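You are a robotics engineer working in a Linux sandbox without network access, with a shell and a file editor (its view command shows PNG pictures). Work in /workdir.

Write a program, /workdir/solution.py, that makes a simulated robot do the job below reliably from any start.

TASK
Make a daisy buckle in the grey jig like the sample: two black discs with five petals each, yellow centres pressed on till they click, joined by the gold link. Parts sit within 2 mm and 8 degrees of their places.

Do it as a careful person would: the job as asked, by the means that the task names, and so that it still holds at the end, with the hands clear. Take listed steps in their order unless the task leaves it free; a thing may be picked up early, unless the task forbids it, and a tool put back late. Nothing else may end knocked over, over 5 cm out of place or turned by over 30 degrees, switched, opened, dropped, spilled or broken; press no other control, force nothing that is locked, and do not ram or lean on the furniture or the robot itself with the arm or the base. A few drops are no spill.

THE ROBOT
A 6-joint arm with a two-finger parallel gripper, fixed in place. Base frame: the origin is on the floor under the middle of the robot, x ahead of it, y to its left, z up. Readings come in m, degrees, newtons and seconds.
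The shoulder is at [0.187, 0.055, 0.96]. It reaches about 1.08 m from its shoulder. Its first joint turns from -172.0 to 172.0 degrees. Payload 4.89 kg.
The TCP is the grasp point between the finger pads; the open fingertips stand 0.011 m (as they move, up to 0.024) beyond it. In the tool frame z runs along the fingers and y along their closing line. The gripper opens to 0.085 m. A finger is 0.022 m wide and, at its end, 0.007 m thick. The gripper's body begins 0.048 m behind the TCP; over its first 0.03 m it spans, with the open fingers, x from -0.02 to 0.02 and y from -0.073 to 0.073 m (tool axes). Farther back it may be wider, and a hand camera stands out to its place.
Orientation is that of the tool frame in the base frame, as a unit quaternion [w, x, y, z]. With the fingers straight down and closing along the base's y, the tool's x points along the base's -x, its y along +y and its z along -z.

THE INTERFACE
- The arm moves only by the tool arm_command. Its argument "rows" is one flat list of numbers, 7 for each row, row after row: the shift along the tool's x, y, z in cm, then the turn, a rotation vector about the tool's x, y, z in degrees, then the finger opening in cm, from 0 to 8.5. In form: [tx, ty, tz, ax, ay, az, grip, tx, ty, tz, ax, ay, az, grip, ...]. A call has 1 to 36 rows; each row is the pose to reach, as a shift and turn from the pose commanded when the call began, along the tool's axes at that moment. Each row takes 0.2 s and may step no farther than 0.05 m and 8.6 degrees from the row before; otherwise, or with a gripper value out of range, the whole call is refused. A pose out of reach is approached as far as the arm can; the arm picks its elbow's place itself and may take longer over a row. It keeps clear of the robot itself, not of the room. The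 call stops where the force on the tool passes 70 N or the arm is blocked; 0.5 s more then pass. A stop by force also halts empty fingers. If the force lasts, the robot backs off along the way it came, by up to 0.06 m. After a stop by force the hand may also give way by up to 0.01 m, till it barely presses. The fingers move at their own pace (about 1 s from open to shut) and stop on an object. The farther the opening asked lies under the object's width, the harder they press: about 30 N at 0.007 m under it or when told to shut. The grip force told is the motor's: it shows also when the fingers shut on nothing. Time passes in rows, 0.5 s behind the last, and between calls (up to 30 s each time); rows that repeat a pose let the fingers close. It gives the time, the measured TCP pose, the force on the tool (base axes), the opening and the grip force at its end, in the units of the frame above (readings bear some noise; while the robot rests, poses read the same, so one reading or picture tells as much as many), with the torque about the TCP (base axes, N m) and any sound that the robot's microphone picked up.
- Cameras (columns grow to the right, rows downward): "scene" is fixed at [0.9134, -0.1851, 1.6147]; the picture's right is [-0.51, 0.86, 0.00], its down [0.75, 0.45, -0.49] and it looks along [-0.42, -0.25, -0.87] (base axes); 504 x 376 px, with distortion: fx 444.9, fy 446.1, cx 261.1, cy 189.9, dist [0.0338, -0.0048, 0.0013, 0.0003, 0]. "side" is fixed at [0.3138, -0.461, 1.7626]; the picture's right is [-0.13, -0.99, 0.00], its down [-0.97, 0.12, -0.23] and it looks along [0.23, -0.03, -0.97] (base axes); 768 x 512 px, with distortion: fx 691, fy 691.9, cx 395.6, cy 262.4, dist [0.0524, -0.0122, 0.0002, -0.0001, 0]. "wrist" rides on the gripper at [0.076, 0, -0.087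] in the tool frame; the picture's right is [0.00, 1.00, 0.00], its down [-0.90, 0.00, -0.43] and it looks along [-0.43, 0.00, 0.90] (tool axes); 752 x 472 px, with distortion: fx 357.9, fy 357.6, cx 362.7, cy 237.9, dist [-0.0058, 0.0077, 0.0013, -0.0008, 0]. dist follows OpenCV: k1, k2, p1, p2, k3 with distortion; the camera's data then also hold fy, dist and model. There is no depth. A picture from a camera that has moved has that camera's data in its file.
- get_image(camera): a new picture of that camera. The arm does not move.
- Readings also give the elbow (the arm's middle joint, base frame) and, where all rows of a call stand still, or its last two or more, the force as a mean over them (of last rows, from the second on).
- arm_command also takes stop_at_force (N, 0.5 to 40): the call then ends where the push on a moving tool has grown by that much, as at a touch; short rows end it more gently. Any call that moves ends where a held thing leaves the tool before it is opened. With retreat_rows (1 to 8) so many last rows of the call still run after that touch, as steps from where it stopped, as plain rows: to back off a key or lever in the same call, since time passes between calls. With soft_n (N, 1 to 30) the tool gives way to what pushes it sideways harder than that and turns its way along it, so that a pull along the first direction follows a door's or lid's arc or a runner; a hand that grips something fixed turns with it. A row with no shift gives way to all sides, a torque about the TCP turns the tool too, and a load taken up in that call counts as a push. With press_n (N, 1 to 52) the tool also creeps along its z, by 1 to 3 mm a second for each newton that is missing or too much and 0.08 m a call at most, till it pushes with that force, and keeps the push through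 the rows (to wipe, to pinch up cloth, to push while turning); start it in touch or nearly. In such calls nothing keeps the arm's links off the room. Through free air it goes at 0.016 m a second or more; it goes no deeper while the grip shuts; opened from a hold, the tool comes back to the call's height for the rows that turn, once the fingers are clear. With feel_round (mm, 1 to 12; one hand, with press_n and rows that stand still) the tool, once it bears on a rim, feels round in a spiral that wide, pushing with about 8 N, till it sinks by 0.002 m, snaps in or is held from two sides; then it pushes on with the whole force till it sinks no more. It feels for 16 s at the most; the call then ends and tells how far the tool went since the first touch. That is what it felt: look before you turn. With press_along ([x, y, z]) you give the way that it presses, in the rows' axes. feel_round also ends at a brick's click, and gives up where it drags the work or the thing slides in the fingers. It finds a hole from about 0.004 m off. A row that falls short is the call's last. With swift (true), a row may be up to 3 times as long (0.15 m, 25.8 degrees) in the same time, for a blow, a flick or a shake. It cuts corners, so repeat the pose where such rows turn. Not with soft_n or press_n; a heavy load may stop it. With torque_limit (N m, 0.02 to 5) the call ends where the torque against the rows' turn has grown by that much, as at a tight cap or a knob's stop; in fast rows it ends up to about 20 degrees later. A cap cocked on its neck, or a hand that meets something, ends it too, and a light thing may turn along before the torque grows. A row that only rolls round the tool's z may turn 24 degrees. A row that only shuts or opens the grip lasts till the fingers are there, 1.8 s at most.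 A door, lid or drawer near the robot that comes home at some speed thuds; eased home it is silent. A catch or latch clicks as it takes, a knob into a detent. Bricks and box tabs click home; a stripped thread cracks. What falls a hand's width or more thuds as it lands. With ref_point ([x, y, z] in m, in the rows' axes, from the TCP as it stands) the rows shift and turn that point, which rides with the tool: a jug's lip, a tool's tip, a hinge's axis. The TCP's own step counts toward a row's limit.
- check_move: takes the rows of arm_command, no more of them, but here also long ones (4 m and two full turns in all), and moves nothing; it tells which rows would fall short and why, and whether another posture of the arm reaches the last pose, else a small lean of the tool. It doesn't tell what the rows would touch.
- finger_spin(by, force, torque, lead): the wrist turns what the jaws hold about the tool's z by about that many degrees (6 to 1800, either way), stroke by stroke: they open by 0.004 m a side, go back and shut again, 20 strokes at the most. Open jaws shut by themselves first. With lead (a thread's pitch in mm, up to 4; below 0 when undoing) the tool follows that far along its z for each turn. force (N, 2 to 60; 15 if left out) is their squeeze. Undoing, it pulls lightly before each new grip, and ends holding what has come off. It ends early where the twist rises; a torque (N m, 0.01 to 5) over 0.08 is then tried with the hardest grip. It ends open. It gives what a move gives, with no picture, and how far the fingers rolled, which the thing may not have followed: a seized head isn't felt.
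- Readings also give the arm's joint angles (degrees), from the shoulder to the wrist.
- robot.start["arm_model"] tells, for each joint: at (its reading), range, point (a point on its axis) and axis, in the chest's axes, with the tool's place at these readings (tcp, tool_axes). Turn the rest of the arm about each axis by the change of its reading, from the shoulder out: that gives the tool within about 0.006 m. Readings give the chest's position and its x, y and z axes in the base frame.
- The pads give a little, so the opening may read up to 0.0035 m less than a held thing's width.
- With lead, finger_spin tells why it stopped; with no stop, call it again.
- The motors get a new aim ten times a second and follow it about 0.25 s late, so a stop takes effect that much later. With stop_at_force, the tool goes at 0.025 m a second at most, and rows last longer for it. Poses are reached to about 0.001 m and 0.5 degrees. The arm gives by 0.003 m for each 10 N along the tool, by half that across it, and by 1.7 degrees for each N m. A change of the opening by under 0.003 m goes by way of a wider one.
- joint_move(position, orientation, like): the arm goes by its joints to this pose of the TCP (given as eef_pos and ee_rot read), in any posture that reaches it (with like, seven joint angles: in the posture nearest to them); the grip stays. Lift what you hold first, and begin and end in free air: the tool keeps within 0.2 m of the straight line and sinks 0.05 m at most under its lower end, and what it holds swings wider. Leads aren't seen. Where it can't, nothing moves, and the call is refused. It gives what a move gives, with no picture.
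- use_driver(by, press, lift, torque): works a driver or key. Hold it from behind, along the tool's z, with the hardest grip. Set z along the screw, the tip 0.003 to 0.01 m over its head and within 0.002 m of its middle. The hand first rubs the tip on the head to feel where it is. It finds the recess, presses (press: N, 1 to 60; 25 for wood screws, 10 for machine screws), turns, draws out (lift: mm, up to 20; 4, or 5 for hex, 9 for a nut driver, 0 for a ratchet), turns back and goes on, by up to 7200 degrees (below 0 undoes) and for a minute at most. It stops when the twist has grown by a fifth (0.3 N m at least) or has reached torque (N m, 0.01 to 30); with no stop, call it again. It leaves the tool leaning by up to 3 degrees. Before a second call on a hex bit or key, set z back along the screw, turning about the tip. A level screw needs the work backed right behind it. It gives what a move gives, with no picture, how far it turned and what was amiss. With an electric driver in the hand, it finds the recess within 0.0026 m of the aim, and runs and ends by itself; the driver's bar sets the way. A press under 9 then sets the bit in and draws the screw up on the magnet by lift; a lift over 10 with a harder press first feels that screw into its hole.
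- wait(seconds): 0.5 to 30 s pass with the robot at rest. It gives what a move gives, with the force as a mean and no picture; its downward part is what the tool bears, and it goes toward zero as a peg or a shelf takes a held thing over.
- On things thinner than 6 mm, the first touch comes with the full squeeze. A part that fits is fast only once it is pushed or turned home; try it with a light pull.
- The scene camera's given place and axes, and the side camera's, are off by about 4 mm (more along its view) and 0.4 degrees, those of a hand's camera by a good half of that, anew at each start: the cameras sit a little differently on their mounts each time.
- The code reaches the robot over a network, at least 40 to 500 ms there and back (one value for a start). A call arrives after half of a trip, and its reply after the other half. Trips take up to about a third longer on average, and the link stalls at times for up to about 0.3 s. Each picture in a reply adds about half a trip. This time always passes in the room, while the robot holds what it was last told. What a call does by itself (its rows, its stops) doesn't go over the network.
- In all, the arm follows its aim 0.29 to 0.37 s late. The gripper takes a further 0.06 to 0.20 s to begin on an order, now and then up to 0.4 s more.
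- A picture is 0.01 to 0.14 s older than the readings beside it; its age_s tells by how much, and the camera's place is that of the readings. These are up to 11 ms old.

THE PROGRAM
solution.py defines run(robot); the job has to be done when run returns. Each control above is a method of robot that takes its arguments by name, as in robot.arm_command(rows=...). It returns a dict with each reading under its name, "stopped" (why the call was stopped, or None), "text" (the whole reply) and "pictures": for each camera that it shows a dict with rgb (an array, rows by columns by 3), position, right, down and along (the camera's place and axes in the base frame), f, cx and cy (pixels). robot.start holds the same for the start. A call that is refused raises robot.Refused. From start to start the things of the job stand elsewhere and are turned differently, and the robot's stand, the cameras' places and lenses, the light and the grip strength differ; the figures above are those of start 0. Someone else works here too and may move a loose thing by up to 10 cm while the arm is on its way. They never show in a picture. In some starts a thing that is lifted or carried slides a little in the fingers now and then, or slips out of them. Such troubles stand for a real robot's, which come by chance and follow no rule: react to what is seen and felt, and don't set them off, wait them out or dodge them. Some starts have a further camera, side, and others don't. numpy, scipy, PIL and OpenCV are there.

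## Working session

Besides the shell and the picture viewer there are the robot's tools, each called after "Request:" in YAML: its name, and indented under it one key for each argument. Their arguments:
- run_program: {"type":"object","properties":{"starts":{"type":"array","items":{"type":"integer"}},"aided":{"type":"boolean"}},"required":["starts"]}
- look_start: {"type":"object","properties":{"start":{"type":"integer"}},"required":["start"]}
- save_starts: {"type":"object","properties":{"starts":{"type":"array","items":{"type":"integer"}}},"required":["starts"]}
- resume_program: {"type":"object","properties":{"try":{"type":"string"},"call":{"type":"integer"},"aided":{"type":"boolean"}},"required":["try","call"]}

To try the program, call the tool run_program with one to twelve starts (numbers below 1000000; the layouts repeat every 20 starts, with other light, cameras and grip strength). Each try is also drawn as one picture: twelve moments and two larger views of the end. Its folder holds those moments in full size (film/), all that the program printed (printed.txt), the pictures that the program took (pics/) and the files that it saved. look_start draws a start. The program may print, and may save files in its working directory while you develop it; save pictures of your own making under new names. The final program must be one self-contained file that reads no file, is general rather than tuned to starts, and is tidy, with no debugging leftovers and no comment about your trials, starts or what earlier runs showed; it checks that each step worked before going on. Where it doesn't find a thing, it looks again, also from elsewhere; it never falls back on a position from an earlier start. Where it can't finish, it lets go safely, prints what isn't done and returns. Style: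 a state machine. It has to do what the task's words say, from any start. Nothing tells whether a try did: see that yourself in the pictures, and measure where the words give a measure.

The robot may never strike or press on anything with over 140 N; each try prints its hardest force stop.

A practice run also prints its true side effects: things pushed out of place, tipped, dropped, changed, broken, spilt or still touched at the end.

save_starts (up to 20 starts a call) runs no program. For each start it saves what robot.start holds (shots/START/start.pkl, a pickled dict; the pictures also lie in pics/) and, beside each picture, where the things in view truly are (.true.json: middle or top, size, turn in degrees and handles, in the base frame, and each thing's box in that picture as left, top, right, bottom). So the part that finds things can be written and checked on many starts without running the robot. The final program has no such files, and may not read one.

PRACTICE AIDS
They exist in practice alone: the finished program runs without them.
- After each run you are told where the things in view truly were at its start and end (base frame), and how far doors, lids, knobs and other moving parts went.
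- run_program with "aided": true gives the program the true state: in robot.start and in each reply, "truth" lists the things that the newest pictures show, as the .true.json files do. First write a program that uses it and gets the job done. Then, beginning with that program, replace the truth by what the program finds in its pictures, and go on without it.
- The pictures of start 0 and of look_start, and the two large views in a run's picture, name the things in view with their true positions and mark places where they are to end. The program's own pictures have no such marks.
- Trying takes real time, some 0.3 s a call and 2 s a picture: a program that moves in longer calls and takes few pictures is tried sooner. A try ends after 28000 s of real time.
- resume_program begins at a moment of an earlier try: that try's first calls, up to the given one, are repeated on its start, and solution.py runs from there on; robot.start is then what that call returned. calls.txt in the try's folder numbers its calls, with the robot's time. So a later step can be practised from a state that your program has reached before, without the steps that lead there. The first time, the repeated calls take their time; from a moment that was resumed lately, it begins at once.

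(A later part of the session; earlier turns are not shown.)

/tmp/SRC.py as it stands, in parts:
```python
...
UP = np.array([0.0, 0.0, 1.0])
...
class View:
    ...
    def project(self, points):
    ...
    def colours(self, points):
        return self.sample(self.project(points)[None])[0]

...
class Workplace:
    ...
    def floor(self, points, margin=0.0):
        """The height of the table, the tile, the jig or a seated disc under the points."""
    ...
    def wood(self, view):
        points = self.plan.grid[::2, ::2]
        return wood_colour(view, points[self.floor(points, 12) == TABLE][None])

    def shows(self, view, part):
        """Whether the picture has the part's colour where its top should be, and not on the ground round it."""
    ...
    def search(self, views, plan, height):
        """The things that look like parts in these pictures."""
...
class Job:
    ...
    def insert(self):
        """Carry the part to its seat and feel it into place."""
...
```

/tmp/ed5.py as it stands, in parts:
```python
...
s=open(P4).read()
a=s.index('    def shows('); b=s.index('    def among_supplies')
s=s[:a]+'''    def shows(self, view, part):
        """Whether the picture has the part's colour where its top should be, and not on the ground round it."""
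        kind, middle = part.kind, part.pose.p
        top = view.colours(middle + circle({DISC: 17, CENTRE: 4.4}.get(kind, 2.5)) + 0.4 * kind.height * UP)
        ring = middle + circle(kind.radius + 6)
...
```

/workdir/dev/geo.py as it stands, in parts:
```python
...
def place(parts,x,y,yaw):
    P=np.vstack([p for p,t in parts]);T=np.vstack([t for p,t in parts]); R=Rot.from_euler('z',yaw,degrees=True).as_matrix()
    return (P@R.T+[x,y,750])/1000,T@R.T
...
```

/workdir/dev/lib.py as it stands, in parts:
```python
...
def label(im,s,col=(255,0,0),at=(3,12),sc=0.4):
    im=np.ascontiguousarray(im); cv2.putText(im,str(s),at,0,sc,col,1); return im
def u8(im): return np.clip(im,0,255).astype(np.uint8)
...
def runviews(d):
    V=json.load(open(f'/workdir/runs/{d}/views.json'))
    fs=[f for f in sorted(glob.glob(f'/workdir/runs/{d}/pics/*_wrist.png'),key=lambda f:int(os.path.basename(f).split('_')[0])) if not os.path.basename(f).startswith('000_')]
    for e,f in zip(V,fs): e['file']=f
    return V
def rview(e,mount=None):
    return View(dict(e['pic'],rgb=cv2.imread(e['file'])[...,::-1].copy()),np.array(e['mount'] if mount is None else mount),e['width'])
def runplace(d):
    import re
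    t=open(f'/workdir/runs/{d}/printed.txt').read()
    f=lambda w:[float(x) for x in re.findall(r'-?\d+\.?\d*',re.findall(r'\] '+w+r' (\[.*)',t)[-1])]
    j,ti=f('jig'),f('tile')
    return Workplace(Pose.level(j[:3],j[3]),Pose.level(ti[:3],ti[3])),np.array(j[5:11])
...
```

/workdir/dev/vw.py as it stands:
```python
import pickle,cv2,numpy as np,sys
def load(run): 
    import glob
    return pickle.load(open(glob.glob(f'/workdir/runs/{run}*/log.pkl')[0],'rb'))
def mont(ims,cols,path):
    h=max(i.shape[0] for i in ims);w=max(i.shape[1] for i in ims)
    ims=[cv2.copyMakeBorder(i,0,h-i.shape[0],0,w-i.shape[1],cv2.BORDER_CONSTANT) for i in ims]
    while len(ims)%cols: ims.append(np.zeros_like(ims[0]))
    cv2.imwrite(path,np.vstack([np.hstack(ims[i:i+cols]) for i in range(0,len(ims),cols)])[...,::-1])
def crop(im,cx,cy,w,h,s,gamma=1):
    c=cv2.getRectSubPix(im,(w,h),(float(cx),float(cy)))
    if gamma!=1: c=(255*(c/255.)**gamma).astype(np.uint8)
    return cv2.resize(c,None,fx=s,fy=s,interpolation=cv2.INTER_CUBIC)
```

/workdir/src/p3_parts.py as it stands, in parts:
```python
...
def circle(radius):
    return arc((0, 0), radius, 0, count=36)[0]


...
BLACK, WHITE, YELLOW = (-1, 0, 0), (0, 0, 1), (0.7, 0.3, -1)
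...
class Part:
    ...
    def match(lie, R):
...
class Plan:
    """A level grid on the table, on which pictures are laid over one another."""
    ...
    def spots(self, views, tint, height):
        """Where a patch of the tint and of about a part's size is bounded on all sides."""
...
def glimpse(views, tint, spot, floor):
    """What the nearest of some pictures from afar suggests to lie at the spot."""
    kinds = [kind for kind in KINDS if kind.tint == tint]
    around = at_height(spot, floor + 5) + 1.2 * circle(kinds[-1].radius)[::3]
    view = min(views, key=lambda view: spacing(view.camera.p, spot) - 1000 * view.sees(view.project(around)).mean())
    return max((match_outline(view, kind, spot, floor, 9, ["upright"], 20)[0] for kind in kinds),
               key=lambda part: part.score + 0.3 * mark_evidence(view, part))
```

```bash
cd /workdir && python3 dev/brief.py 020 && head -60 runs/020_start155/printed.txt | cut -c1-260
```

```text
== 020_start143 23
26: p flip 0.97 (-70,98)y-14 | down l0 c0 w12 pre 0.69/0.14 g12.1
28: p flip 0.96 (-120,-24)y46 | roll l-9 c2 w18 pre 0.76/0.30 g18.2
30: p side 0.81 (-121,-27)y107 >0.81 y107 m+1+0 | roll l0 c1 w18 pre 0.83/0.62 g18.9
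50: p upri 0.96 (66,234)y-84 | down l0 c3 w18 pre 0.66/0.60 g18.8
64: p upri 0.95 (-46,244)y3 | seat l0 c0 w12 pre 0.58/0.13 g11.9 hand -2.7,-0.1,-5 s0.93 feel !! the petal has slid in the fingers
71: p upri 0.96 (-98,244)y-6 | seat l0 c1 w12 pre 0.81/0.50 g12.1 hand 2.7,-0.1,-2 s0.79 feel !! the petal has slid in the fingers
74: p upri 0.95 (5,392)y170 | seat l0 c1 w12 pre 0.85/0.25 g12.2 hand -1.2,0.4,-7 s0.50 feel !! the petal has slid in the fingers
91: l upri 0.79 (-81,61)y-54 | seat l0 c1 w13 pre 0.86/0.09 g13.1 hand 0.3,-0.2,-1 s0.84 feel 0.3 [END setbacks 3 transfers 22 pictures 96]
== 020_start145 18
30: p upri 0.94 (90,337)y-13 | seat l-7 c5 w12 pre 0.66/0.13 g11.7 hand 0.4,0.1,1 s0.89 feel -0.2
34: p side 0.84 (-68,118)y-30 >0.84 y-30 m+1+0 | down l0 c5 w10 pre 0.79/0.75 g10.0
38: p side 0.89 (-104,56)y-0 >0.89 y-0 m+1+0 | roll l0 c1 w18 pre 0.70/0.24 g19.1
42: p upri 0.97 (-103,59)y-21 | seat l0 c0 w12 pre 0.54/0.42 g12.2 hand -0.1,-0.2,-1 s0.89 feel 1.4 1.4 1.9 1.5 -0.7
74: c upri 0.98 (60,213)y-14 | seat l0 c0 w13 pre 0.82/0.19 g12.9 hand -0.4,0.3,0 s0.88 feel 1.3 press -0.20None True press -0.10None True
80: l upri 0.79 (-80,-46)y24 | seat l0 c0 w13 pre 0.79/0.28 g12.9 hand 0.1,0.2,-1 s0.77 feel 0.4 [END setbacks 0 transfers 17 pictures 85]
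== 020_start148 26
22: p upri 0.96 (-11,439)y-1 | seat l0 c0 w12 pre 0.21/0.20 !! the petal has gone from its place SURVEY
41: p flip 0.96 (-153,283)y151 | down l0 c0 w12 pre 0.68/0.22 g12.0
43: p flip 0.97 (-136,72)y-179 | roll l-9 c1 w18 pre 0.77/0.48 g18.5
45: p side 0.88 (-134,71)y-177 >0.88 y-177 m+1+0 | roll l0 c1 w18 pre 0.74/0.06 g16.7 !! the petal is not between the fingers SURVEY
58: p upri 0.97 (-100,349)y142 | seat l0 c2 w12 pre 0.76/0.23 g11.9 hand -0.6,0.2,-0 s0.88 feel 1.4 1.4 1.9 2.5 -0.4
62: p side 0.89 (-133,71)y-177 >0.76 y-177 m+0+1 | roll l0 c2 w18 pre 0.81/0.43 g18.8
66: p flip 0.94 (-129,74)y51 | roll l-9 c2 w18 pre 0.85/0.63 g18.4
68: p side 0.81 (-131,72)y112 >0.81 y112 m+1+0 | roll l0 c1 w18 pre 0.75/0.35 g18.8
76: p upri 0.96 (-52,243)y3 | seat l0 c0 w12 pre 0.67/0.59 g11.9 hand -0.5,0.4,1 s0.95 feel 1.4 1.2 1.6 2.4 1.0 2.1 1.4 2.4 2.1 2.0 1.6 2.8 0.8
92: p upri 0.96 (-9,250)y-166 | seat l0 c0 w12 pre 0.68/0.26 g12.0 hand -0.2,0.4,1 s0.94 feel 1.8 2.5 2.3 1.8 -0.4
105: c flip 0.78 (-1,99)y-167 | down l0 c0 w13 pre 0.71/0.66 g12.6
107: c flip 0.78 (-136,73)y-56 | roll l-9 c1 w13 pre 0.88/0.19 g12.6
109: c side 0.70 (-130,72)y123 >0.68 y-55 m+0+0+0+0 | roll l0 c3 w13 pre 0.82/0.87 g12.4
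120: l upri 0.67 (-113,-3)y-12 | seat l0 c0 w13 pre 0.80/0.41 g12.8 hand -0.2,0.3,0 s0.81 feel 0.2 [END setbacks 2 transfers 25 pictures 125]
== 020_start153 26
30: p flip 0.96 (-150,304)y-107 | down l0 c0 w12 pre 0.68/0.46 g11.9
32: p flip 0.96 (-88,392)y-137 | roll l-9 c1 w18 pre 0.61/0.22 g18.3
34: p side 0.88 (-86,391)y-136 >0.87 y-136 m+1+0 | roll l0 c1 w18 pre 0.63/0.27 g18.5
46: p side 0.87 (17,333)y-171 >0.87 y-171 m+1+0 | down l0 c5 w10 pre 0.87/1.05 g10.0
50: p side 0.88 (-88,408)y-170 >0.88 y-170 m+1+0 | roll l0 c1 w18 pre 0.81/0.24 g18.9
82: c side 0.79 (-27,110)y47 >0.78 y47 m+0+0+1+0 | down l0 c0 w12 pre 0.73/0.42 g12.7
88: c side 0.74 (-136,-56)y-73 >0.73 y-74 m+0+0+1+0 | roll l0 c3 w13 pre 0.87/0.34 g12.3
94: c upri 0.35 (-123,-60)y101 NOSHOW
95: l upri 0.74 (-102,17)y79 SURVEY
105: c side 0.84 (-123,-68)y82 >0.85 y83 m+0+0+1+0 | roll l0 c3 w13 pre 0.62/0.25 g12.3
111: c upri 0.82 (-126,-70)y-137 | seat l0 c0 w13 pre 0.87/0.32 g12.4 hand -0.5,-0.1,0 s0.87 feel 1.1 press -0.20None True press -0.30None True
117: l upri 0.71 (-102,16)y-101 | seat l0 c0 w13 pre 0.83/0.13 g12.7 hand -0.2,0.1,-0 s0.79 feel 6.7 0.4 [END setbacks 0 transfers 23 pictures 122]
== 020_start155 6
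14: d upri 0.97 (-125,-72)y-43 | seat l0 c0 w58 pre 0.85/0.43 g57.3 !! a move was stopped: the held thing left the tool; SURVEY
25: d upri 0.97 (-4,-163)y-93 | seat l-15 c4 w58 pre 0.90/0.21 g58.0 hand -0.5,0.4,0 s0.79 feel 14.6 14.5 14.3 14.1 14.0 12.2 12.2 12.2 12.4 12.3 12.0 12.2 12.3 !! the disc does not go into its place
28: d upri 0.97 (-119,-8)y-33 | seat l0 c0 w58 pre 0.91/0.72 g57.9 hand -0.5,0.4,0 s0.82 feel 14.2 14.1 14.2 14.3 14.2 14.2 14.3 14.2 13.9 14.1 13.9 14.0 13.9 !! the disc does not go into its place
31: d upri 0.95 (-120,-8)y-97 | seat l0 c2 w58 pre 0.88/0.20 g57.2 hand -0.4,0.1,-0 s0.79 feel 13.8 13.6 13.6 13.5 13.8 13.8 13.7 13.7 13.7 13.7 13.8 13.6 13.8 !! the disc does not go into its place
34: d upri 0.96 (-123,-10)y-98 | seat l0 c1 w58 pre 0.88/0.68 g57.3 !! a move was stopped: the held thing left the tool; SURVEY SURVEY SURVEY SURVEY SURVEY SURVEY SURVEY [Not done: 2 x disc, 10 x petal, 2 x centre, 1 x link] [END setbacks 5 transfers 5 pictures 96]
== 020_start156 25
38: p side 0.36 (-9,315)y0 NOSHOW
68: p upri 0.96 (2,218)y-69 | down l0 c2 w18 pre 0.72/0.51 g18.5
74: c upri 0.99 (24,218)y-120 | seat l0 c0 w13 pre 0.89/0.51 g13.0 hand 0.3,-0.1,0 s0.87 feel 1.3 press 0.004] 1 True
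79: c side 0.87 (48,159)y86 >0.87 y86 m+0+0-0+0 | down l0 c0 w13 pre 0.74/0.50 g0.0 !! the fingers did not get hold of the centre SURVEY
94: c side 0.90 (48,162)y83 >0.90 y83 m+0+0+0+0 | down l0 c0 w13 pre 0.63/0.28 g11.8
100: c side 0.82 (7,392)y172 >0.83 y172 m+0+0+0+0 | roll l0 c3 w13 pre 0.76/0.50 g12.7
111: l upri 0.72 (-127,24)y-113 | seat l0 c0 w13 pre 0.74/0.18 g12.9 !! the link is not between the fingers SURVEY
122: l upri 0.75 (-137,122)y85 | down l0 c0 w26 pre 0.78/0.61 g25.7
124: l upri 0.79 (-120,39)y-5 | seat l0 c1 w13 pre 0.83/0.12 g12.5 !! the link is not between the fingers SURVEY
135: l upri 0.77 (-92,95)y-1 | seat l-7 c1 w13 pre 0.83/0.24 g13.0 hand 0.8,-0.0,-0 s0.52 feel 1.1 1.3 7.8 1.2 1.3 8.0 7.9 8.0 1.4 7.4 8.9 8.0 8.8 !! the link does not go into its place
138: l upri 0.74 (-104,56)y60 | seat l0 c2 w13 pre 0.91/0.44 g13.1 hand -0.0,-0.1,0 s0.74 feel 0.2 [END setbacks 4 transfers 23 pictures 143]
== 020_start158 22
14: d upri 0.86 (-13,-152)y-58 | seat l0 c0 w58 pre 0.82/0.44 g57.7 hand -0.0,-0.2,-4 s0.74 feel 2.5 2.3 2.4 2.1 2.8 2.3 3.1 1.9 1.9 2.0 3.1 2.7 2.8 !! the disc does not go into its place
33: p side 0.83 (-154,290)y-31 >0.83 y-31 m+1+0 | down l-12 c2 w10 pre 0.82/0.24 g9.8
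37: p side 0.81 (-56,392)y59 >0.81 y59 m+1+0 | down l0 c0 w10 pre 0.75/1.41 g10.1
41: p side 0.88 (-55,392)y179 >0.88 y179 m+1+0 | roll l0 c1 w18 pre 0.72/0.21 g18.3
57: p side 0.85 (36,253)y94 >0.69 y97 m+0+1 | down l0 c6 w10 pre 0.77/0.36 g10.0
61: p side 0.87 (8,424)y127 >0.86 y127 m+1+0 | roll l0 c2 w18 pre 0.76/0.09 g18.4
85: c upri 0.99 (76,174)y135 | seat l0 c5 w13 pre 0.85/0.35 g12.7 hand -0.6,0.6,0 s0.87 feel 1.9
89: c upri 0.99 (73,206)y-180 | seat l0 c4 w13 pre 0.83/0.51 g12.8 hand -0.5,0.4,0 s0.84 feel 1.7 press -0.20None True press -0.20None True
95: l upri 0.77 (-95,13)y58 | seat l0 c0 w13 pre 0.85/0.58 g12.7 hand -0.5,-0.2,1 s0.78 feel 0.2 [END setbacks 1 transfers 21 pictures 100]
== 020_start159 21
18: d upri 0.88 (-167,-129)y-42 | seat l0 c0 w58 pre 0.72/1.00 g57.1 !! a move was stopped: the held thing left the tool; SURVEY [stray disc upright 0.68 [-22.4  -59.22  15.  ] yaw 60 mark 0] [stray petal upright 0.51 [  6.36 -78.41  16.  ] yaw 20 mark ]
33: p upri 0.96 (67,276)y-160 | seat l7 c1 w12 pre 0.66/0.44 g11.8 hand -0.6,-0.5,10 s0.91 feel !! the petal has slid in the fingers
68: p side 0.89 (-134,186)y-87 >0.75 y-87 m+0+1 | down l0 c5 w10 pre 0.72/0.45 g10.2
72: p side 0.87 (8,391)y-27 >0.88 y-27 m+1+0 | roll l0 c3 w18 pre 0.76/0.73 g18.4
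89: l upri 0.71 (-150,-19)y43
90: c upri 0.98 (100,41)y146 | seat l0 c8 w13 pre 0.87/0.71 g12.8 hand -0.6,0.0,0 s0.80 feel 1.3 press -0.20None True
95: l upri 0.70 (-149,-20)y-138 | seat l0 c0 w13 pre 0.77/0.36 g12.8 hand -0.5,0.2,0 s0.73 feel 0.4 [END setbacks 2 transfers 19 pictures 100]
[0] STATE find_jig
[0] rough [ 681. -563.  750.] 0.99
[0] STATE measure_jig
[13] jig [ 685.71 -560.09  750.  ] 90.02 0.84 [ 0.58  3.14 -1.09 -0.08 -0.17 -0.04] 13
[13] tile [ 640.41 -340.6   750.  ] 91.59 0.72
[13] loose [('d', 0.86, -125, -72), ('c', 0.86, 7, 148), ('c', 0.84, 66, 170), ('p', 0.81, 8, 426), ('p', 0.78, 5, 360), ('p', 0.77, -35, 113), ('p', 0.74, -130, 254), ('d', 0.72, -4, -164), ('p', 0.71, -59, 310), ('p', 0.7, -163, 104), ('p', 0.7, -26, 268), (
[14] inspect True disc upright 0.97 [-124.63  -71.62    4.  ] yaw -43 mark 0.0
[14] plan seat lean 0 cost 0.00 w 57.99 67.99 yaw 93.21 to [ 685.7  -517.09  781.8 ] 46.02
[15] pre seen 1.00 d 0.43 shows True disc upright 0.85 [-125.04  -71.48    4.  ] yaw -43 mark 0.0
[15] grip 57.30 want 57.99 err [0.12 0.11 0.2 ] [ 0.9 -0.2  0.3]
Setback: a move was stopped: the held thing left the tool; the commanded pose is now the measured one
[15] STATE recover
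[15] STATE survey
[22] loose [('c', 0.85, 7, 148), ('c', 0.84, 66, 170), ('p', 0.81, 5, 361), ('p', 0.79, 7, 425), ('p', 0.76, -35, 112), ('p', 0.74, -131, 255), ('p', 0.73, -26, 268), ('p', 0.71, 69, 320), ('p', 0.7, -47, 196), ('p', 0.7, -59, 311), ('c', 0.7, -109, 87), ('d',
[22] travel at 95
[25] inspect True disc upright 0.97 [  -3.74 -163.04    4.  ] yaw -93 mark 0.0
[25] plan seat lean -15 cost 4.39 w 57.78 67.78 yaw -92.89 to [ 685.7  -519.01  784.01] -89.98
[26] pre seen 1.00 d 0.21 shows True disc upright 0.90 [  -3.59 -163.19    4.  ] yaw -93 mark 0.0
[26] grip 58.00 want 57.78 err [-0.27  0.95  0.19] [ 1.1 -0.4  0.3]
[27] hand seen 0.88 d [-0.49  0.41  0.13] yaw 0.1 w 58.0 disc upright 0.79 [ 0.69 42.17 27.7 ] yaw -90 mark 0.0
[27] feel disc [0 0] from [ 0.47  0.35 15.09] to [-0.5  -0.15 14.59] 1
[27] feel disc [0.8 0. ] from [ 0.67  0.06 14.29] to [ 0.97  0.06 14.49] 1
[27] feel disc [-0.8  0. ] from [-1.16 -0.04 14.09] to [-1.66 -0.14 14.29] 1
[27] feel disc [0.  0.8] from [-0.06  0.92 13.9 ] to [ 0.31  0.72 14.1 ] 1
[27] feel disc [-0.  -0.8] from [-0.33 -1.25 13.8 ] to [-0.53 -1.55 14.  ] 1
[27] feel disc [0.9 0.9] from [ 0.98  1.38 12.  ] to [ 1.08  1.28 12.2 ] 1
[27] feel disc [-0.9 -0.9] from [-0.86 -1.06 11.9 ] to [-1.16 -1.66 12.2 ] 1
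[27] feel disc [-0.9  0.9] from [-0.79  0.62 12.  ] to [-0.96  0.96 12.19] 1
[27] feel disc [ 0.9 -0.9] from [ 1.18 -1.26 12.1 ] to [ 1.14 -1.59 12.4 ] 1
[27] feel disc [1.7 0. ] from [ 1.77 -0.49 12.09] to [ 1.91  0.18 12.3 ] 1
[27] feel disc [-1.7  0. ] from [-2.16 -0.74 11.89] to [-2.8  -0.41 11.99] 1
[27] feel disc [0.  1.7] from [-0.26  1.7  12.  ] to [-0.02  1.76 12.2 ] 1
[27] feel disc [-0.  -1.7] from [-0.29 -2.06 12.1 ] to [-0.39 -2.42 12.3 ] 1
Setback: the disc does not go into its place
[27] STATE recover
[27] STATE set_down
[27] down 1 [ 0.45 -0.33 -0.24] 58.00
[28] inspect True disc upright 0.97 [-119.25   -7.96    4.  ] yaw -33 mark 0.0
[28] plan seat lean 0 cost 0.38 w 57.78 67.78 yaw 147.14 to [ 685.7  -517.09  781.84] 90.02
[29] pre seen 1.00 d 0.72 shows True disc upright 0.91 [-119.94   -8.16    4.  ] yaw -33 mark 0.0
[29] grip 57.90 want 57.78 err [-0.16 -0.05 -0.34] [-0.9  0.4  0.5]
[30] hand seen 0.84 d [-0.5  0.4  0. ] yaw 0.1 w 57.9 disc upright 0.82 [-0.89 43.36 26.3 ] yaw -90 mark 0.0
[30] feel disc [0 0] from [ 0.7   0.15 14.  ] to [ 0.7   0.15 14.2 ] 1
[30] feel disc [0.8 0. ] from [ 1.04  0.02 13.9 ] to [ 1.14 -0.04 14.1 ] 1
[30] feel disc [-0.8  0. ] from [-0.7  -0.04 14.  ] to [-1.2  -0.29 14.2 ] 1
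[30] feel disc [0.  0.8] from [ 0.34  0.77 14.1 ] to [ 0.54  0.77 14.3 ] 1
[30] feel disc [-0.  -0.8] from [ 0.54 -1.13 13.9 ] to [ 0.44 -1.53 14.2 ] 1
[30] feel disc [0.9 0.9] from [ 1.41  0.83 13.9 ] to [ 1.31  0.83 14.2 ] 1
[30] feel disc [-0.9 -0.9] from [-0.89 -1.38 14.1 ] to [-1.12 -1.61 14.3 ] 1
[30] feel disc [-0.9  0.9] from [-0.3   0.75 13.9 ] to [-0.4   0.95 14.2 ] 1
[30] feel disc [ 0.9 -0.9] from [ 2.01 -1.85 13.7 ] to [ 2.11 -2.25 13.9 ] 1
[30] feel disc [1.7 0. ] from [ 2.39 -0.35 13.9 ] to [ 2.11  0.08 14.1 ] 1
[30] feel disc [-1.7  0. ] from [-2.57 -0.16 13.7 ] to [-3.04 -0.23 13.9 ] 1
[30] feel disc [0.  1.7] from [ 0.33  1.9  13.8 ] to [ 0.73  1.84 14.  ] 1
[30] feel disc [-0.  -1.7] from [ 0.04 -3.25 13.7 ] to [ 0.24 -3.15 13.9 ] 1
Setback: the disc does not go into its place
[30] STATE recover
[30] STATE set_down
[30] down 1 [-0.21  0.07  1.1 ] 57.50
[31] inspect True disc upright 0.95 [-119.78   -7.79    4.  ] yaw -97 mark 0.0
```

View /workdir/runs/020_start155/film.png

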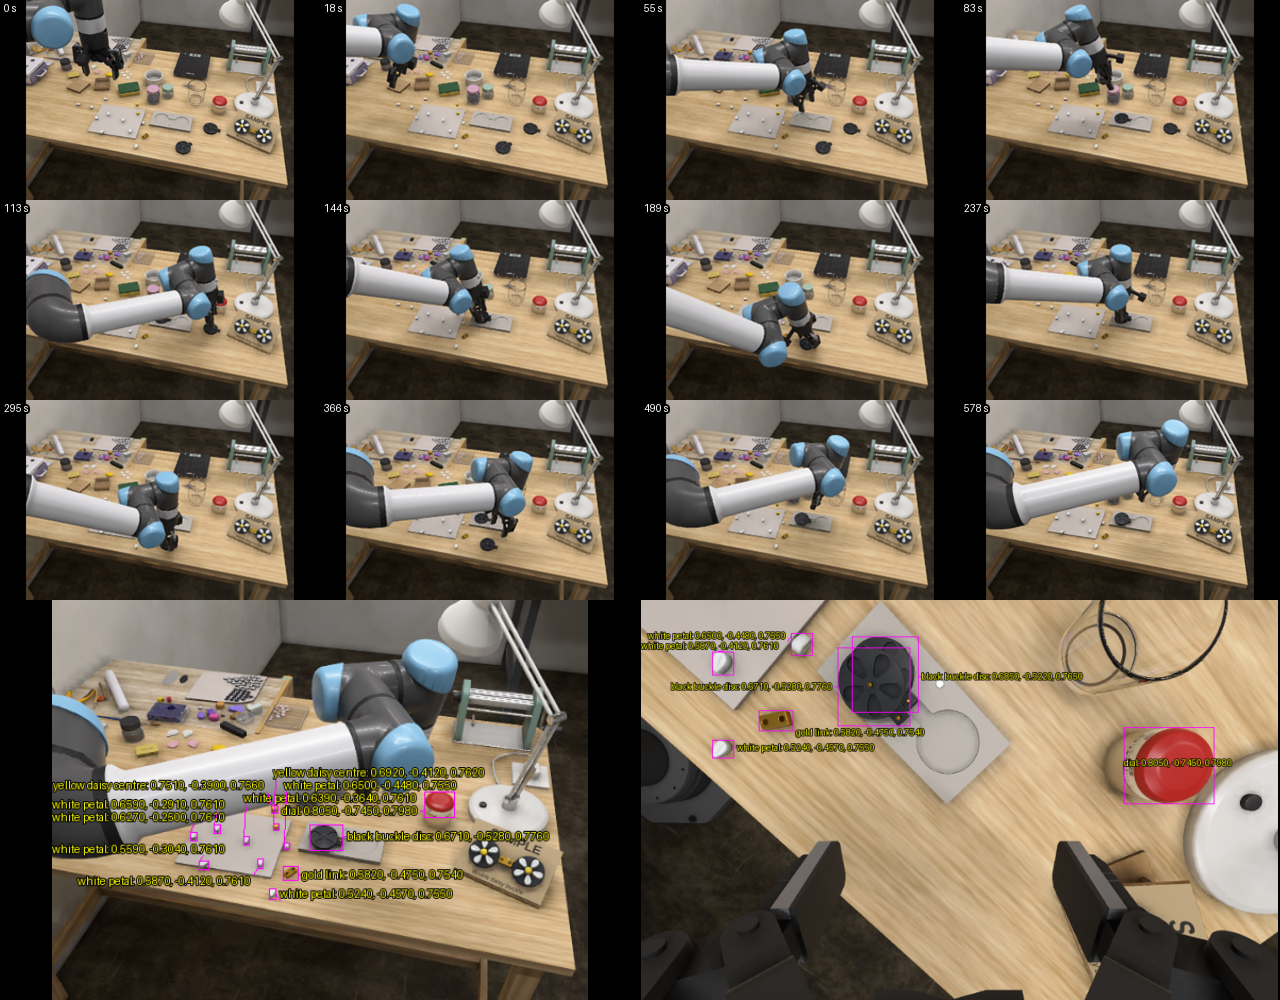

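```bash
cd /workdir && cat dev/lib.py && ls runs/020_start155/pics | head -5 && sed -n 60,110p runs/020_start155/printed.txt | grep -v feel | cut -c1-200
```

```text
import sys,glob,json,pickle,os,time
import cv2,numpy as np
from vw import mont,crop
SRC=''.join(open(f).read() for f in sorted(glob.glob('/workdir/src/p*.py')))
exec(compile(SRC,'SRC','exec'))
open('/tmp/SRC.py','w').write(SRC)
def dataset(pat='01[56]_start*'):
    return sorted(glob.glob('/workdir/runs/'+pat),key=lambda d:int(d.split('start')[-1]))
def entries(d):
    L=json.load(open(d+'/log.json'))
    for n,e in enumerate(L): e['file']=f'{d}/d{n:03d}.png'; e['n']=n
    return L
def view(e,mount=None):
    return View(dict(e['pic'],rgb=cv2.imread(e['file'])[...,::-1].copy()),mount,e['width'])
def label(im,s,col=(255,0,0),at=(3,12),sc=0.4):
    im=np.ascontiguousarray(im); cv2.putText(im,str(s),at,0,sc,col,1); return im
def u8(im): return np.clip(im,0,255).astype(np.uint8)
def overlay(v,model,pose,s=3,size=None,gamma=0.8):
    P,n=model.edges(pose,v); uv=v.project(pose(P)); c=np.round((uv.min(0)+uv.max(0))/2)
    w,h=size if size else (np.ptp(uv,axis=0)+20).astype(int)
    im=crop(u8(v.rgb),*c,int(w),int(h),s,gamma)
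    for q,m,ok in zip((uv-c+[w/2,h/2])*s-0.5,n,v.sees(uv)): cv2.line(im,tuple(np.round(q).astype(int)),tuple(np.round(q+2*m).astype(int)),(255,0,0) if ok else (0,0,255),1)
    return im
def bias(L): return np.mean([1000*np.array(e['pic']['position'])-np.array(e['p'])-np.array(e['R'])@CAMERA_AT for e in L[:10]],0)
def mkview(e,mount,b):
    return View(dict(e['pic'],position=np.array(e['pic']['position'])-b/1000,rgb=cv2.imread(e['file'])[...,::-1].copy()),mount,e['width'])
NAMES={'white petal':PETAL,'black buckle disc':DISC,'gold link':LINK,'yellow daisy centre':CENTRE}
np.set_printoptions(precision=2,suppress=True,linewidth=170)
def setup(d):
    m,b,jp,jy,tp,ty=pickle.load(open('/workdir/dev/mounts.pkl','rb'))[d]
    J,T=Pose.level(jp,jy),Pose.level(tp,ty)
    def ground(p):
        for P,h,t in ((J,JIG_HALF,11),(T,TILE_HALF,6)):
            if np.all(abs(P.inverse()(p)[:2])<h): return 750+t
        return 750
    return entries(d),m,b,J,T,ground
def truths(L):
    T={}
    for e in L[:10]:
        for t in e['truth']:
            if t['name'] in NAMES: T[t['name'],tuple(t['centre'])]=t
    return list(T.values())
def tpos(t):
    return 1000*np.array(t['centre'])-(5.5*heading(t['yaw'])+3*UP if 'disc' in t['name'] else 0)
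def runviews(d):
    V=json.load(open(f'/workdir/runs/{d}/views.json'))
    fs=[f for f in sorted(glob.glob(f'/workdir/runs/{d}/pics/*_wrist.png'),key=lambda f:int(os.path.basename(f).split('_')[0])) if not os.path.basename(f).startswith('000_')]
    for e,f in zip(V,fs): e['file']=f
    return V
def rview(e,mount=None):
    return View(dict(e['pic'],rgb=cv2.imread(e['file'])[...,::-1].copy()),np.array(e['mount'] if mount is None else mount),e['width'])
def runplace(d):
    import re
    t=open(f'/workdir/runs/{d}/printed.txt').read()
    f=lambda w:[float(x) for x in re.findall(r'-?\d+\.?\d*',re.findall(r'\] '+w+r' (\[.*)',t)[-1])]
    j,ti=f('jig'),f('tile')
    return Workplace(Pose.level(j[:3],j[3]),Pose.level(ti[:3],ti[3])),np.array(j[5:11])
KN={k.name:k for k in KINDS}
def rpart(q): return Part(KN[q['kind']],Pose(np.array(q['p']),np.array(q['R'])))
000_scene.json
000_scene.png
000_side.json
000_side.png
000_wrist.json
[31] inspect True disc upright 0.95 [-119.78   -7.79    4.  ] yaw -97 mark 0.0
[31] plan seat lean 0 cost 1.55 w 57.99 67.99 yaw -53.22 to [ 685.7  -517.09  781.8 ] -45.98
[32] pre seen 1.00 d 0.20 shows True disc upright 0.88 [-119.71   -7.98    4.  ] yaw -98 mark 0.0
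[32] grip 57.20 want 57.99 err [-0.43  0.29 -0.1 ] [-0.2 -0.4  0.5]
[33] hand seen 0.80 d [-0.38  0.12  0.  ] yaw -0.1 w 57.2 disc upright 0.79 [ 0.49 42.79 26.1 ] yaw -90 mark 0.0
Setback: the disc does not go into its place
[33] STATE recover
[33] STATE set_down
[33] down 1 [-0.06  0.36 -0.08] 57.20
[34] inspect True disc upright 0.96 [-123.22  -10.31    4.  ] yaw -98 mark 0.0
[34] plan seat lean 0 cost 1.08 w 57.92 67.92 yaw 104.16 to [ 685.7  -517.09  781.81] 112.02
[35] pre seen 1.00 d 0.68 shows True disc upright 0.88 [-123.89  -10.18    4.  ] yaw -97 mark 0.0
[35] grip 57.30 want 57.92 err [0.81 0.5  0.99] [-0.1 -0.4  2.4]
Setback: a move was stopped: the held thing left the tool; the commanded pose is now the measured one
[35] STATE recover
[35] STATE survey
[41] loose [('p', 0.86, 4, 361), ('c', 0.86, 7, 148), ('c', 0.83, 66, 169), ('p', 0.81, 7, 425), ('p', 0.8, -35, 112), ('p', 0.76, 69, 322), ('p', 0.75, -131, 256), ('p', 0.7, -59, 309), ('p', 0.69, -
[43] STATE survey
[50] loose [('c', 0.85, 7, 148), ('c', 0.84, 66, 170), ('p', 0.81, -162, 102), ('p', 0.8, -127, 255), ('p', 0.75, 9, 427), ('p', 0.74, 7, 361), ('p', 0.74, -34, 112), ('p', 0.72, -58, 310), ('p', 0.7,
[52] STATE survey
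[59] loose [('c', 0.86, 7, 148), ('c', 0.84, 66, 170), ('p', 0.82, 8, 426), ('p', 0.79, 5, 360), ('p', 0.77, -35, 113), ('p', 0.73, -130, 254), ('p', 0.72, -163, 103), ('p', 0.72, -59, 310), ('p', 0.7
[61] STATE survey
[68] loose [('c', 0.86, 7, 148), ('c', 0.84, 66, 170), ('p', 0.81, 5, 361), ('p', 0.81, 7, 425), ('p', 0.75, -34, 112), ('p', 0.74, -130, 255), ('p', 0.72, -26, 268), ('p', 0.72, -59, 311), ('p', 0.7,
[70] STATE survey
[76] loose [('c', 0.86, 7, 148), ('p', 0.85, 5, 361), ('c', 0.84, 66, 170), ('p', 0.82, 7, 425), ('p', 0.8, -35, 112), ('p', 0.77, 69, 322), ('p', 0.75, -131, 256), ('p', 0.7, -27, 269), ('p', 0.69, -
[78] STATE survey
[85] loose [('c', 0.86, 7, 148), ('c', 0.84, 66, 170), ('p', 0.81, -162, 103), ('p', 0.79, -127, 256), ('p', 0.76, 6, 361), ('p', 0.75, 9, 427), ('p', 0.73, -34, 112), ('p', 0.71, -57, 311), ('p', 0.6
[87] STATE survey
[94] loose [('c', 0.85, 7, 148), ('c', 0.84, 66, 170), ('p', 0.82, 8, 426), ('p', 0.79, 5, 360), ('p', 0.78, -35, 113), ('p', 0.73, -130, 254), ('p', 0.73, -163, 103), ('p', 0.72, -26, 268), ('p', 0.7
[96] STATE finish
[96] STATE report
Not done: 2 x disc, 10 x petal, 2 x centre, 1 x link
END setbacks 5 transfers 5 pictures 96
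```

```bash
cd /workdir && cat > dev/t_stray.py <<'EOF'
import sys; sys.path.insert(0,'/workdir/dev')
from lib import *
ims=[]
for d,ns in (('020_start155',(23,24,42,43)),('020_start159',(26,27,28,29))):
    V=runviews(d); place,m=runplace(d)
    for n in ns:
        v=rview(V[n-1]); c=v.project(place.jig.p+11*UP)
        ims.append(label(crop(u8(v.rgb),*np.round(c),330,330,1,0.6),f'{d[-3:]} {n} {V[n-1]["state"]}'))
        if V[n-1]['state']!='check_jig': continue
        plan=Plan(place.jig.p,(100,100),1.5)
        for spot in plan.spots([v],BLACK,22):
            p=glimpse([v],BLACK,spot,place.floor(spot)); print(d,n,spot-place.jig.p,p.score,p.pose.p-place.jig.p,p.pose.yaw,place.shows(v,p))
cv2.imwrite('v/a.png',np.vstack([np.hstack(ims[:4]),np.hstack(ims[4:])])[...,::-1])
EOF
python3 dev/t_stray.py; grep -n "" runs/020_start159/printed.txt | sed -n 10,45p | cut -c1-200
```

```text
020_start155 23 [ 2. 41.  0.] 0.661251843078419 [-1.36 42.05 15.  ] -80.00000000000003 False
020_start155 24 [-5.5 36.5  0. ] 0.41558899262787585 [-1.98 41.4  15.  ] -100.0 True
020_start155 24 [  2. -43.   0.] 0.4135201004006879 [  0.06 -43.02  15.  ] 80.0 False
020_start155 42 [ 5.  42.5  0. ] 0.4506106458682559 [-1.12 43.29 15.  ] -100.0 True
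020_start155 43 [-10.   18.5   0. ] 0.3031892261463715 [-10.83  27.36  15.  ] 140.0 False
020_start155 43 [  2.  -44.5   0. ] 0.45175530976014716 [  0.01 -43.23  15.  ] 80.0 False
020_start159 27 [-22.  -56.5   0. ] 0.6613504859432641 [-22.27 -58.79  15.  ] 59.99999999999999 True
020_start159 27 [-2.5 41.   0. ] 0.5980872997226673 [-0.83 42.74 15.  ] -100.0 True
020_start159 28 [-23.5 -58.    0. ] 0.6811316856940886 [-22.74 -59.25  15.  ] 59.99999999999999 True
020_start159 28 [ 5. 35.  0.] 0.44367388109510203 [ 0.49 40.75 15.  ] -100.0 True
10:[15] grip 57.20 want 57.99 err [-0.13 -0.3  -0.2 ] [ 0.5  0.7 -0.3]
11:[16] hand seen 0.82 d [-0.26  0.05  0.  ] yaw -0.4 w 57.2 disc upright 0.81 [ 0.23 43.63 25.9 ] yaw -90 mark 0.0
12:[16] feel disc [0 0] from [-0.03 -0.16  4.5 ] to [ 0.21  0.05 -0.1 ] None
13:  seats d:0.90/0.3/0
14:[18] inspect True disc upright 0.88 [-166.82 -129.4     4.  ] yaw -42 mark 0.0
15:[18] plan seat lean 0 cost 0.00 w 57.99 67.99 yaw -178.46 to [ 635.2  -453.16  781.8 ] -45.96
16:[19] pre seen 1.00 d 1.00 shows True disc upright 0.72 [-167.77 -129.71    4.  ] yaw -41 mark 0.0
17:[19] grip 57.10 want 57.99 err [0.06 0.35 0.2 ] [-0.7  0.9  0.4]
18:Setback: a move was stopped: the held thing left the tool; the commanded pose is now the measured one
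19:[19] STATE recover
20:[19] STATE survey
21:[26] loose [('c', 0.83, 7, 196), ('c', 0.81, 101, 41), ('p', 0.8, 69, 277), ('p', 0.8, 78, 363), ('p', 0.78, -131, 77), ('p', 0.76, -32, 121), ('d', 0.73, -22, -59), ('p', 0.72, -146, 389), ('p', 0
22:[26] travel at 130
23:  seats d:0.89/0.3/1
24:[28] stray disc upright 0.68 [-22.4  -59.22  15.  ] yaw 60 mark 0.0
25:[28] stray petal upright 0.51 [  6.36 -78.41  16.  ] yaw 20 mark -0.5
26:[28] travel at 95
27:[29] inspect True disc upright 0.96 [-22.24 -59.32  15.  ] yaw 66 mark 0.0
28:[29] plan seat lean 0 cost 0.62 w 57.99 67.99 yaw -70.44 to [ 635.2  -453.16  781.8 ] -45.96
29:[30] pre seen 1.00 d 0.33 shows True disc upright 0.78 [-22.04 -59.58  15.  ] yaw 66 mark 0.0
30:[30] grip 57.10 want 57.99 err [ 0.18 -0.12  0.3 ] [-0.5  0.9  0.2]
31:[31] hand seen 0.81 d [-0.73  0.09  0.  ] yaw 0.6 w 57.1 disc upright 0.80 [  0.69 -43.12  26.2 ] yaw 90 mark 0.0
32:[31] feel disc [0 0] from [ 0.36 -0.17  4.7 ] to [ 0.16 -0.27 -0.1 ] 1
33:  seats d:0.93/0.5/0
34:[32] travel at 130
35:[33] inspect True petal upright 0.96 [ 67.26 276.15   5.  ] yaw -160 mark 1.0
36:[33] plan seat lean 7 cost 1.29 w 11.68 21.68 yaw -160.06 to [ 661.57 -461.74  792.86] -18.43
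37:[34] pre seen 1.00 d 0.44 shows True petal upright 0.66 [ 66.83 276.07   5.  ] yaw -165 mark 1.0
38:[34] grip 11.80 want 11.68 err [-0.23  0.67 -0.06] [ 0.1  0.4 -0.3]
39:[34] travel at 130
40:[35] hand seen 0.54 d [-0.62 -0.51 -0.07] yaw 9.6 w 11.8 petal upright 0.91 [ 17.05 -48.96  33.87] yaw -9 mark 1.0
41:Setback: the petal has slid in the fingers
42:[35] STATE recover
43:[35] STATE set_down
44:[35] travel at 130
45:[35] down 1 [ 0.24 -0.27  0.1 ] 11.80
```

View /workdir/v/a.png

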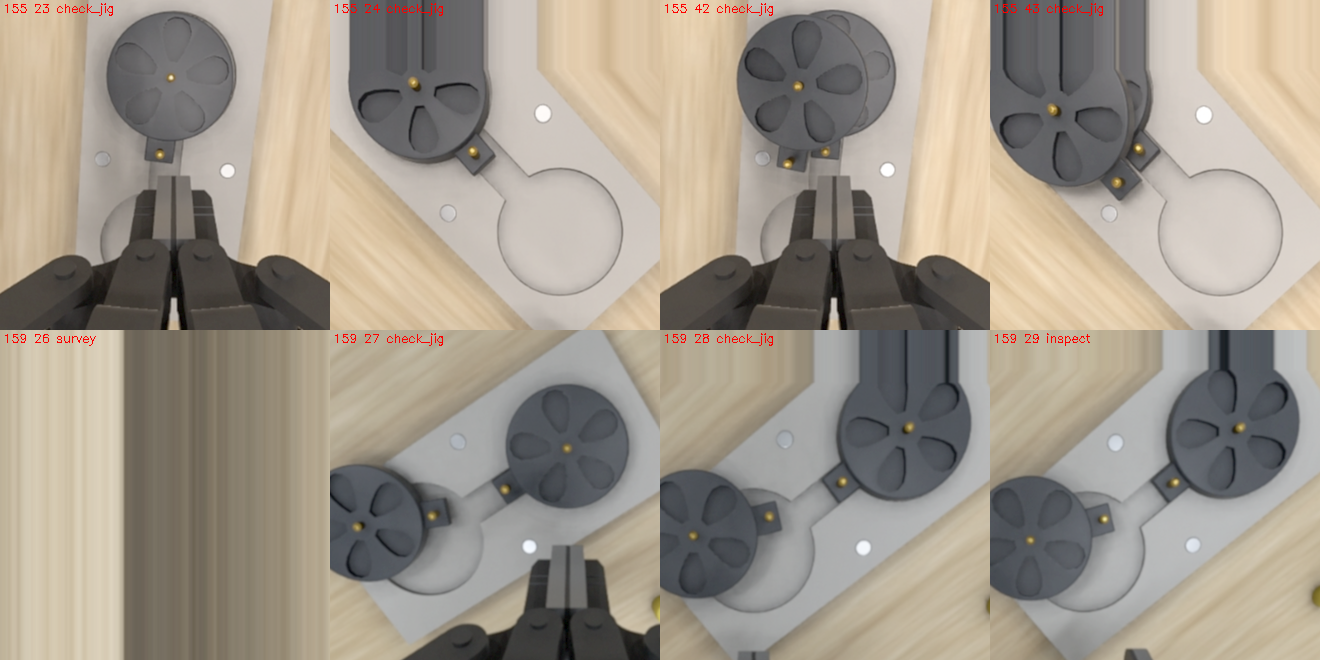

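```bash
cd /workdir && for d in runs/01[789]* runs/020*; do python3 - "$d" <<'EOF'
import sys,re
d=sys.argv[1]; kind=''; out=[]; n={}
L=open(d+'/printed.txt').read().split('\n')
for i,l in enumerate(L):
    m=re.match(r'\[\d+\] inspect \S+ (\w+)',l)
    if m: kind=m.group(1)
    if re.match(r'\[\d+\] grip',l): n[kind]=n.get(kind,0)+1
    if l.startswith('Setback') and re.search('left the tool|not between|slid|askew',l): out.append(kind[0]+':'+re.search('left the tool|not between|slid|askew',l).group(0)+f'#{sum(n.values())}')
    if l.startswith('heard') and kind!='centre': out.append(kind[0]+':'+l[6:])
print(d[5:],sum(n.values()),out)
EOF
done
cat > dev/t_black.py <<'EOF'
import sys; sys.path.insert(0,'/workdir/dev')
from lib import *
R=[]
for d in sorted(glob.glob('/workdir/runs/019*')+glob.glob('/workdir/runs/020*')):
    d=d.split('/')[-1]; V=runviews(d); place,m=runplace(d)
    for n,e in enumerate(V[:45]):
        S=[s for s in e.get('seats',[])]
        items=[('seat',np.array(s['p'])) for s in S if s['kind']=='disc' and len(S)==1]+[('insp',np.array(q['p'])) for q in e.get('parts',[]) if q['kind']=='disc' and q['what'].startswith('inspect')]
        for w,p in items:
            v=rview(e); top=v.colours(p+circle(17)+3.2*UP); ring=p+circle(35); ring[:,2]=place.floor(ring)
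            same=ring[:,2]==place.floor(p,-3); a=v.colours(ring[same] if same.sum()>4 else ring)
            R.append((w,np.log(np.median(a[:,0])/np.median(top[:,0])),np.log(np.median(v.colours(ring)[:,0])/np.median(top[:,0])),np.percentile(top[:,0],85)/place.wood(v)[0]))
for w in ('seat','insp'):
    print(w,np.percentile([r[1:] for r in R if r[0]==w],[0,5,50,95,100],axis=0).T)
EOF
python3 dev/t_black.py
```

```text
017_start21 14 ['s:not between#6', 'u:left the tool#14']
017_start40 16 []
018_start100 70 ['d:left the tool#1', 'p:not between#42', 'p:not between#67', 'p:not between#68', 'p:not between#69', 'p:not between#70']
018_start102 118 ['p:left the tool#34']
018_start108 56 []
018_start109 272 ['d:left the tool#1', 'p:left the tool#272']
018_start113 57 ['p:not between#36', 'p:not between#42', 'c:left the tool#51', 'c:left the tool#53']
018_start118 229 []
019_start122 22 ['d:askew#2']
019_start123 18 []
019_start128 21 []
019_start129 18 []
019_start131 21 ['p:slid#10']
019_start133 18 ['p:left the tool#5', 'p:slid#14', 'p:not between#18']
019_start134 19 []
019_start138 25 []
020_start143 22 ['p:slid#15', 'p:slid#17', 'p:slid#18']
020_start145 17 []
020_start148 24 ['p:not between#7']
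020_start153 23 []
020_start155 5 ['d:left the tool#1', 'd:left the tool#5']
020_start156 23 ['l:not between#19', 'l:not between#21']
020_start158 21 []
020_start159 19 ['d:left the tool#2', 'p:slid#4']
seat [[0.81 0.83 0.89 1.02 1.07]
 [0.81 0.83 0.89 1.02 1.07]
 [0.29 0.33 0.39 0.43 0.43]]
insp [[0.9  0.96 1.06 1.15 1.2 ]
 [0.9  0.96 1.06 1.15 1.2 ]
 [0.3  0.31 0.35 0.39 0.41]]
```

```bash
cd /workdir && grep -h -B2 -A1 "^heard" runs/0{19,20}*/printed.txt | grep -v "^--" | cut -d' ' -f2-3 | sort | uniq -c | sort -rn | head; grep -l -i "snap\|click" runs/*/printed.txt | head -30 | tr '\n' ' '; echo; grep -h -B1 -A1 "^heard" runs/019*/printed.txt | grep -B1 -A1 link | cut -c1-200 | head; tail -12 runs/020_start159/calls.txt | cut -c1-200
```

```text
     14 snap
     14 STATE press
     14  seats
      7 press -0.20
      3 press -0.30
      2 press -0.10
      1 press 0.00
      1 press -0.40
runs/003_start0/printed.txt runs/014_start20/printed.txt runs/016_start19/printed.txt runs/017_start21/printed.txt runs/017_start40/printed.txt runs/018_start108/printed.txt runs/018_start113/printed.txt runs/019_start122/printed.txt runs/019_start123/printed.txt runs/019_start128/printed.txt runs/019_start129/printed.txt runs/019_start131/printed.txt runs/019_start134/printed.txt runs/019_start138/printed.txt runs/020_start143/printed.txt runs/020_start145/printed.txt runs/020_start148/printed.txt runs/020_start153/printed.txt runs/020_start156/printed.txt runs/020_start158/printed.txt runs/020_start159/printed.txt 
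546 764.2 s arm_command
547 765.2 s joint_move
548 767.1 s joint_move
549 767.2 s get_image
550 768.4 s joint_move
551 768.5 s get_image
552 769.8 s joint_move
553 771.0 s joint_move
554 772.0 s joint_move
555 772.1 s get_image
556 775.2 s joint_move
557 777.2 s arm_command
```

```bash
cd /workdir && grep -h -i "snap\|click" runs/019*/printed.txt runs/003*/printed.txt runs/014*/printed.txt | cut -c1-160 | sed 's/^\[[0-9]*\] //' | sort | uniq -c | sort -rn | head -20; grep -h "feel link" runs/019*/printed.txt | cut -c1-140 | head -30
```

```text
      1 press 0.20 [-0.5 -0.7  2.8] stopped in row 15: the force on the tool changed by as much as was asked; the commanded pose now lies on the row's line, as fa
      1 press 0.00 [-1.9  1.7 13.6] None ['snap']
      1 press -0.40 [-2.   2.9 14.1] None ['snap']
      1 press -0.40 [-1.5  1.8 11.8] None ['snap']
      1 press -0.40 [-1.4  2.8 13.8] None ['snap']
      1 press -0.30 [-2.1  1.2 11.5] None ['snap']
      1 press -0.30 [-1.8  2.2 12.3] None ['snap']
      1 press -0.30 [-0.9  2.3 12.2] None ['snap']
      1 press -0.20 [-1.8  1.6 11.7] None ['snap']
      1 press -0.20 [-1.7  2.3 12.3] None ['snap']
      1 press -0.20 [-1.5  1.3 13. ] None ['snap']
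      1 press -0.20 [-1.3  2.  11.8] None ['snap']
      1 press -0.20 [-1.2  1.9 11.8] None ['snap']
      1 press -0.10 [-2.2  1.9 12.8] None ['snap']
      1 heard: snap
      1 feel link [1.7 0. ] from [ 1.83 -0.1   9.1 ] to [ 1.73 -0.19  8.9 ] 1 ['snap']
      1 feel link [0.9 0.9] from [0.36 0.76 9.5 ] to [0.57 0.95 2.  ] 1 ['snap']
      1 feel link [0.8 0. ] from [ 0.63 -0.15  9.8 ] to [0.94 0.14 2.  ] 1 ['snap']
      1 feel link [0.  1.7] from [0.71 2.14 9.6 ] to [0.61 2.15 9.3 ] 1 ['snap']
      1 feel link [0.  0.8] from [0.16 0.86 9.8 ] to [0.46 0.85 2.1 ] 1 ['snap']
[122] feel link [0 0] from [-0.18  0.18 10.2 ] to [-0.39 -0.11  0.4 ] None ['snap']
[88] feel link [0 0] from [-0.4   1.06  9.8 ] to [-0.81  0.9   0.2 ] 1 ['snap']
[103] feel link [0 0] from [ 0.16  0.23 10.1 ] to [0.09 0.1  0.  ] 1 ['snap']
[81] feel link [0 0] from [ 0.26 -0.12  9.7 ] to [ 0.16 -0.12  0.2 ] None ['snap']
[109] feel link [0 0] from [-1.28  0.06  9.7 ] to [-0.78  0.1   0.4 ] 1 ['snap']
[91] feel link [0 0] from [-0.25  0.58  9.7 ] to [-0.35  0.48  2.1 ] 1 ['snap']
[91] feel link [0.8 0. ] from [ 0.63 -0.15  9.8 ] to [0.94 0.14 2.  ] 1 ['snap']
[91] feel link [-0.8  0. ] from [-0.44  0.68  9.4 ] to [-0.38 -0.42  2.1 ] 1 ['snap']
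[91] feel link [0.  0.8] from [0.16 0.86 9.8 ] to [0.46 0.85 2.1 ] 1 ['snap']
[91] feel link [-0.  -0.8] from [ 1.01 -0.77  9.6 ] to [ 0.81 -0.86  1.9 ] 1 ['snap']
[91] feel link [0.9 0.9] from [0.36 0.76 9.5 ] to [0.57 0.95 2.  ] 1 ['snap']
[91] feel link [-0.9 -0.9] from [-0.99 -0.7   9.4 ] to [-0.9 -0.9  7.6] 1 ['snap']
[91] feel link [-0.9  0.9] from [-1.12  1.21  9.7 ] to [-0.44  0.78  7.4 ] 1 ['snap']
[91] feel link [ 0.9 -0.9] from [ 1.01 -0.87  9.4 ] to [ 0.7 -0.9  8.3] 1 ['snap']
[91] feel link [1.7 0. ] from [ 1.83 -0.1   9.1 ] to [ 1.73 -0.19  8.9 ] 1 ['snap']
[91] feel link [-1.7  0. ] from [-1.43  0.05 10.  ] to [-1.34 -0.26  8.9 ] 1 ['snap']
[91] feel link [0.  1.7] from [0.71 2.14 9.6 ] to [0.61 2.15 9.3 ] 1 ['snap']
[91] feel link [-0.  -1.7] from [ 0.18 -1.48  9.2 ] to [ 0.09 -1.37  8.9 ] 1 ['snap']
[94] feel link [0 0] from [-1.04  0.25  9.6 ] to [-0.82  0.74  0.3 ] 1 ['snap']
[137] feel link [0 0] from [-0.03  0.11 10.1 ] to [ 0.06 -0.1   0.4 ] 1 ['snap']
```

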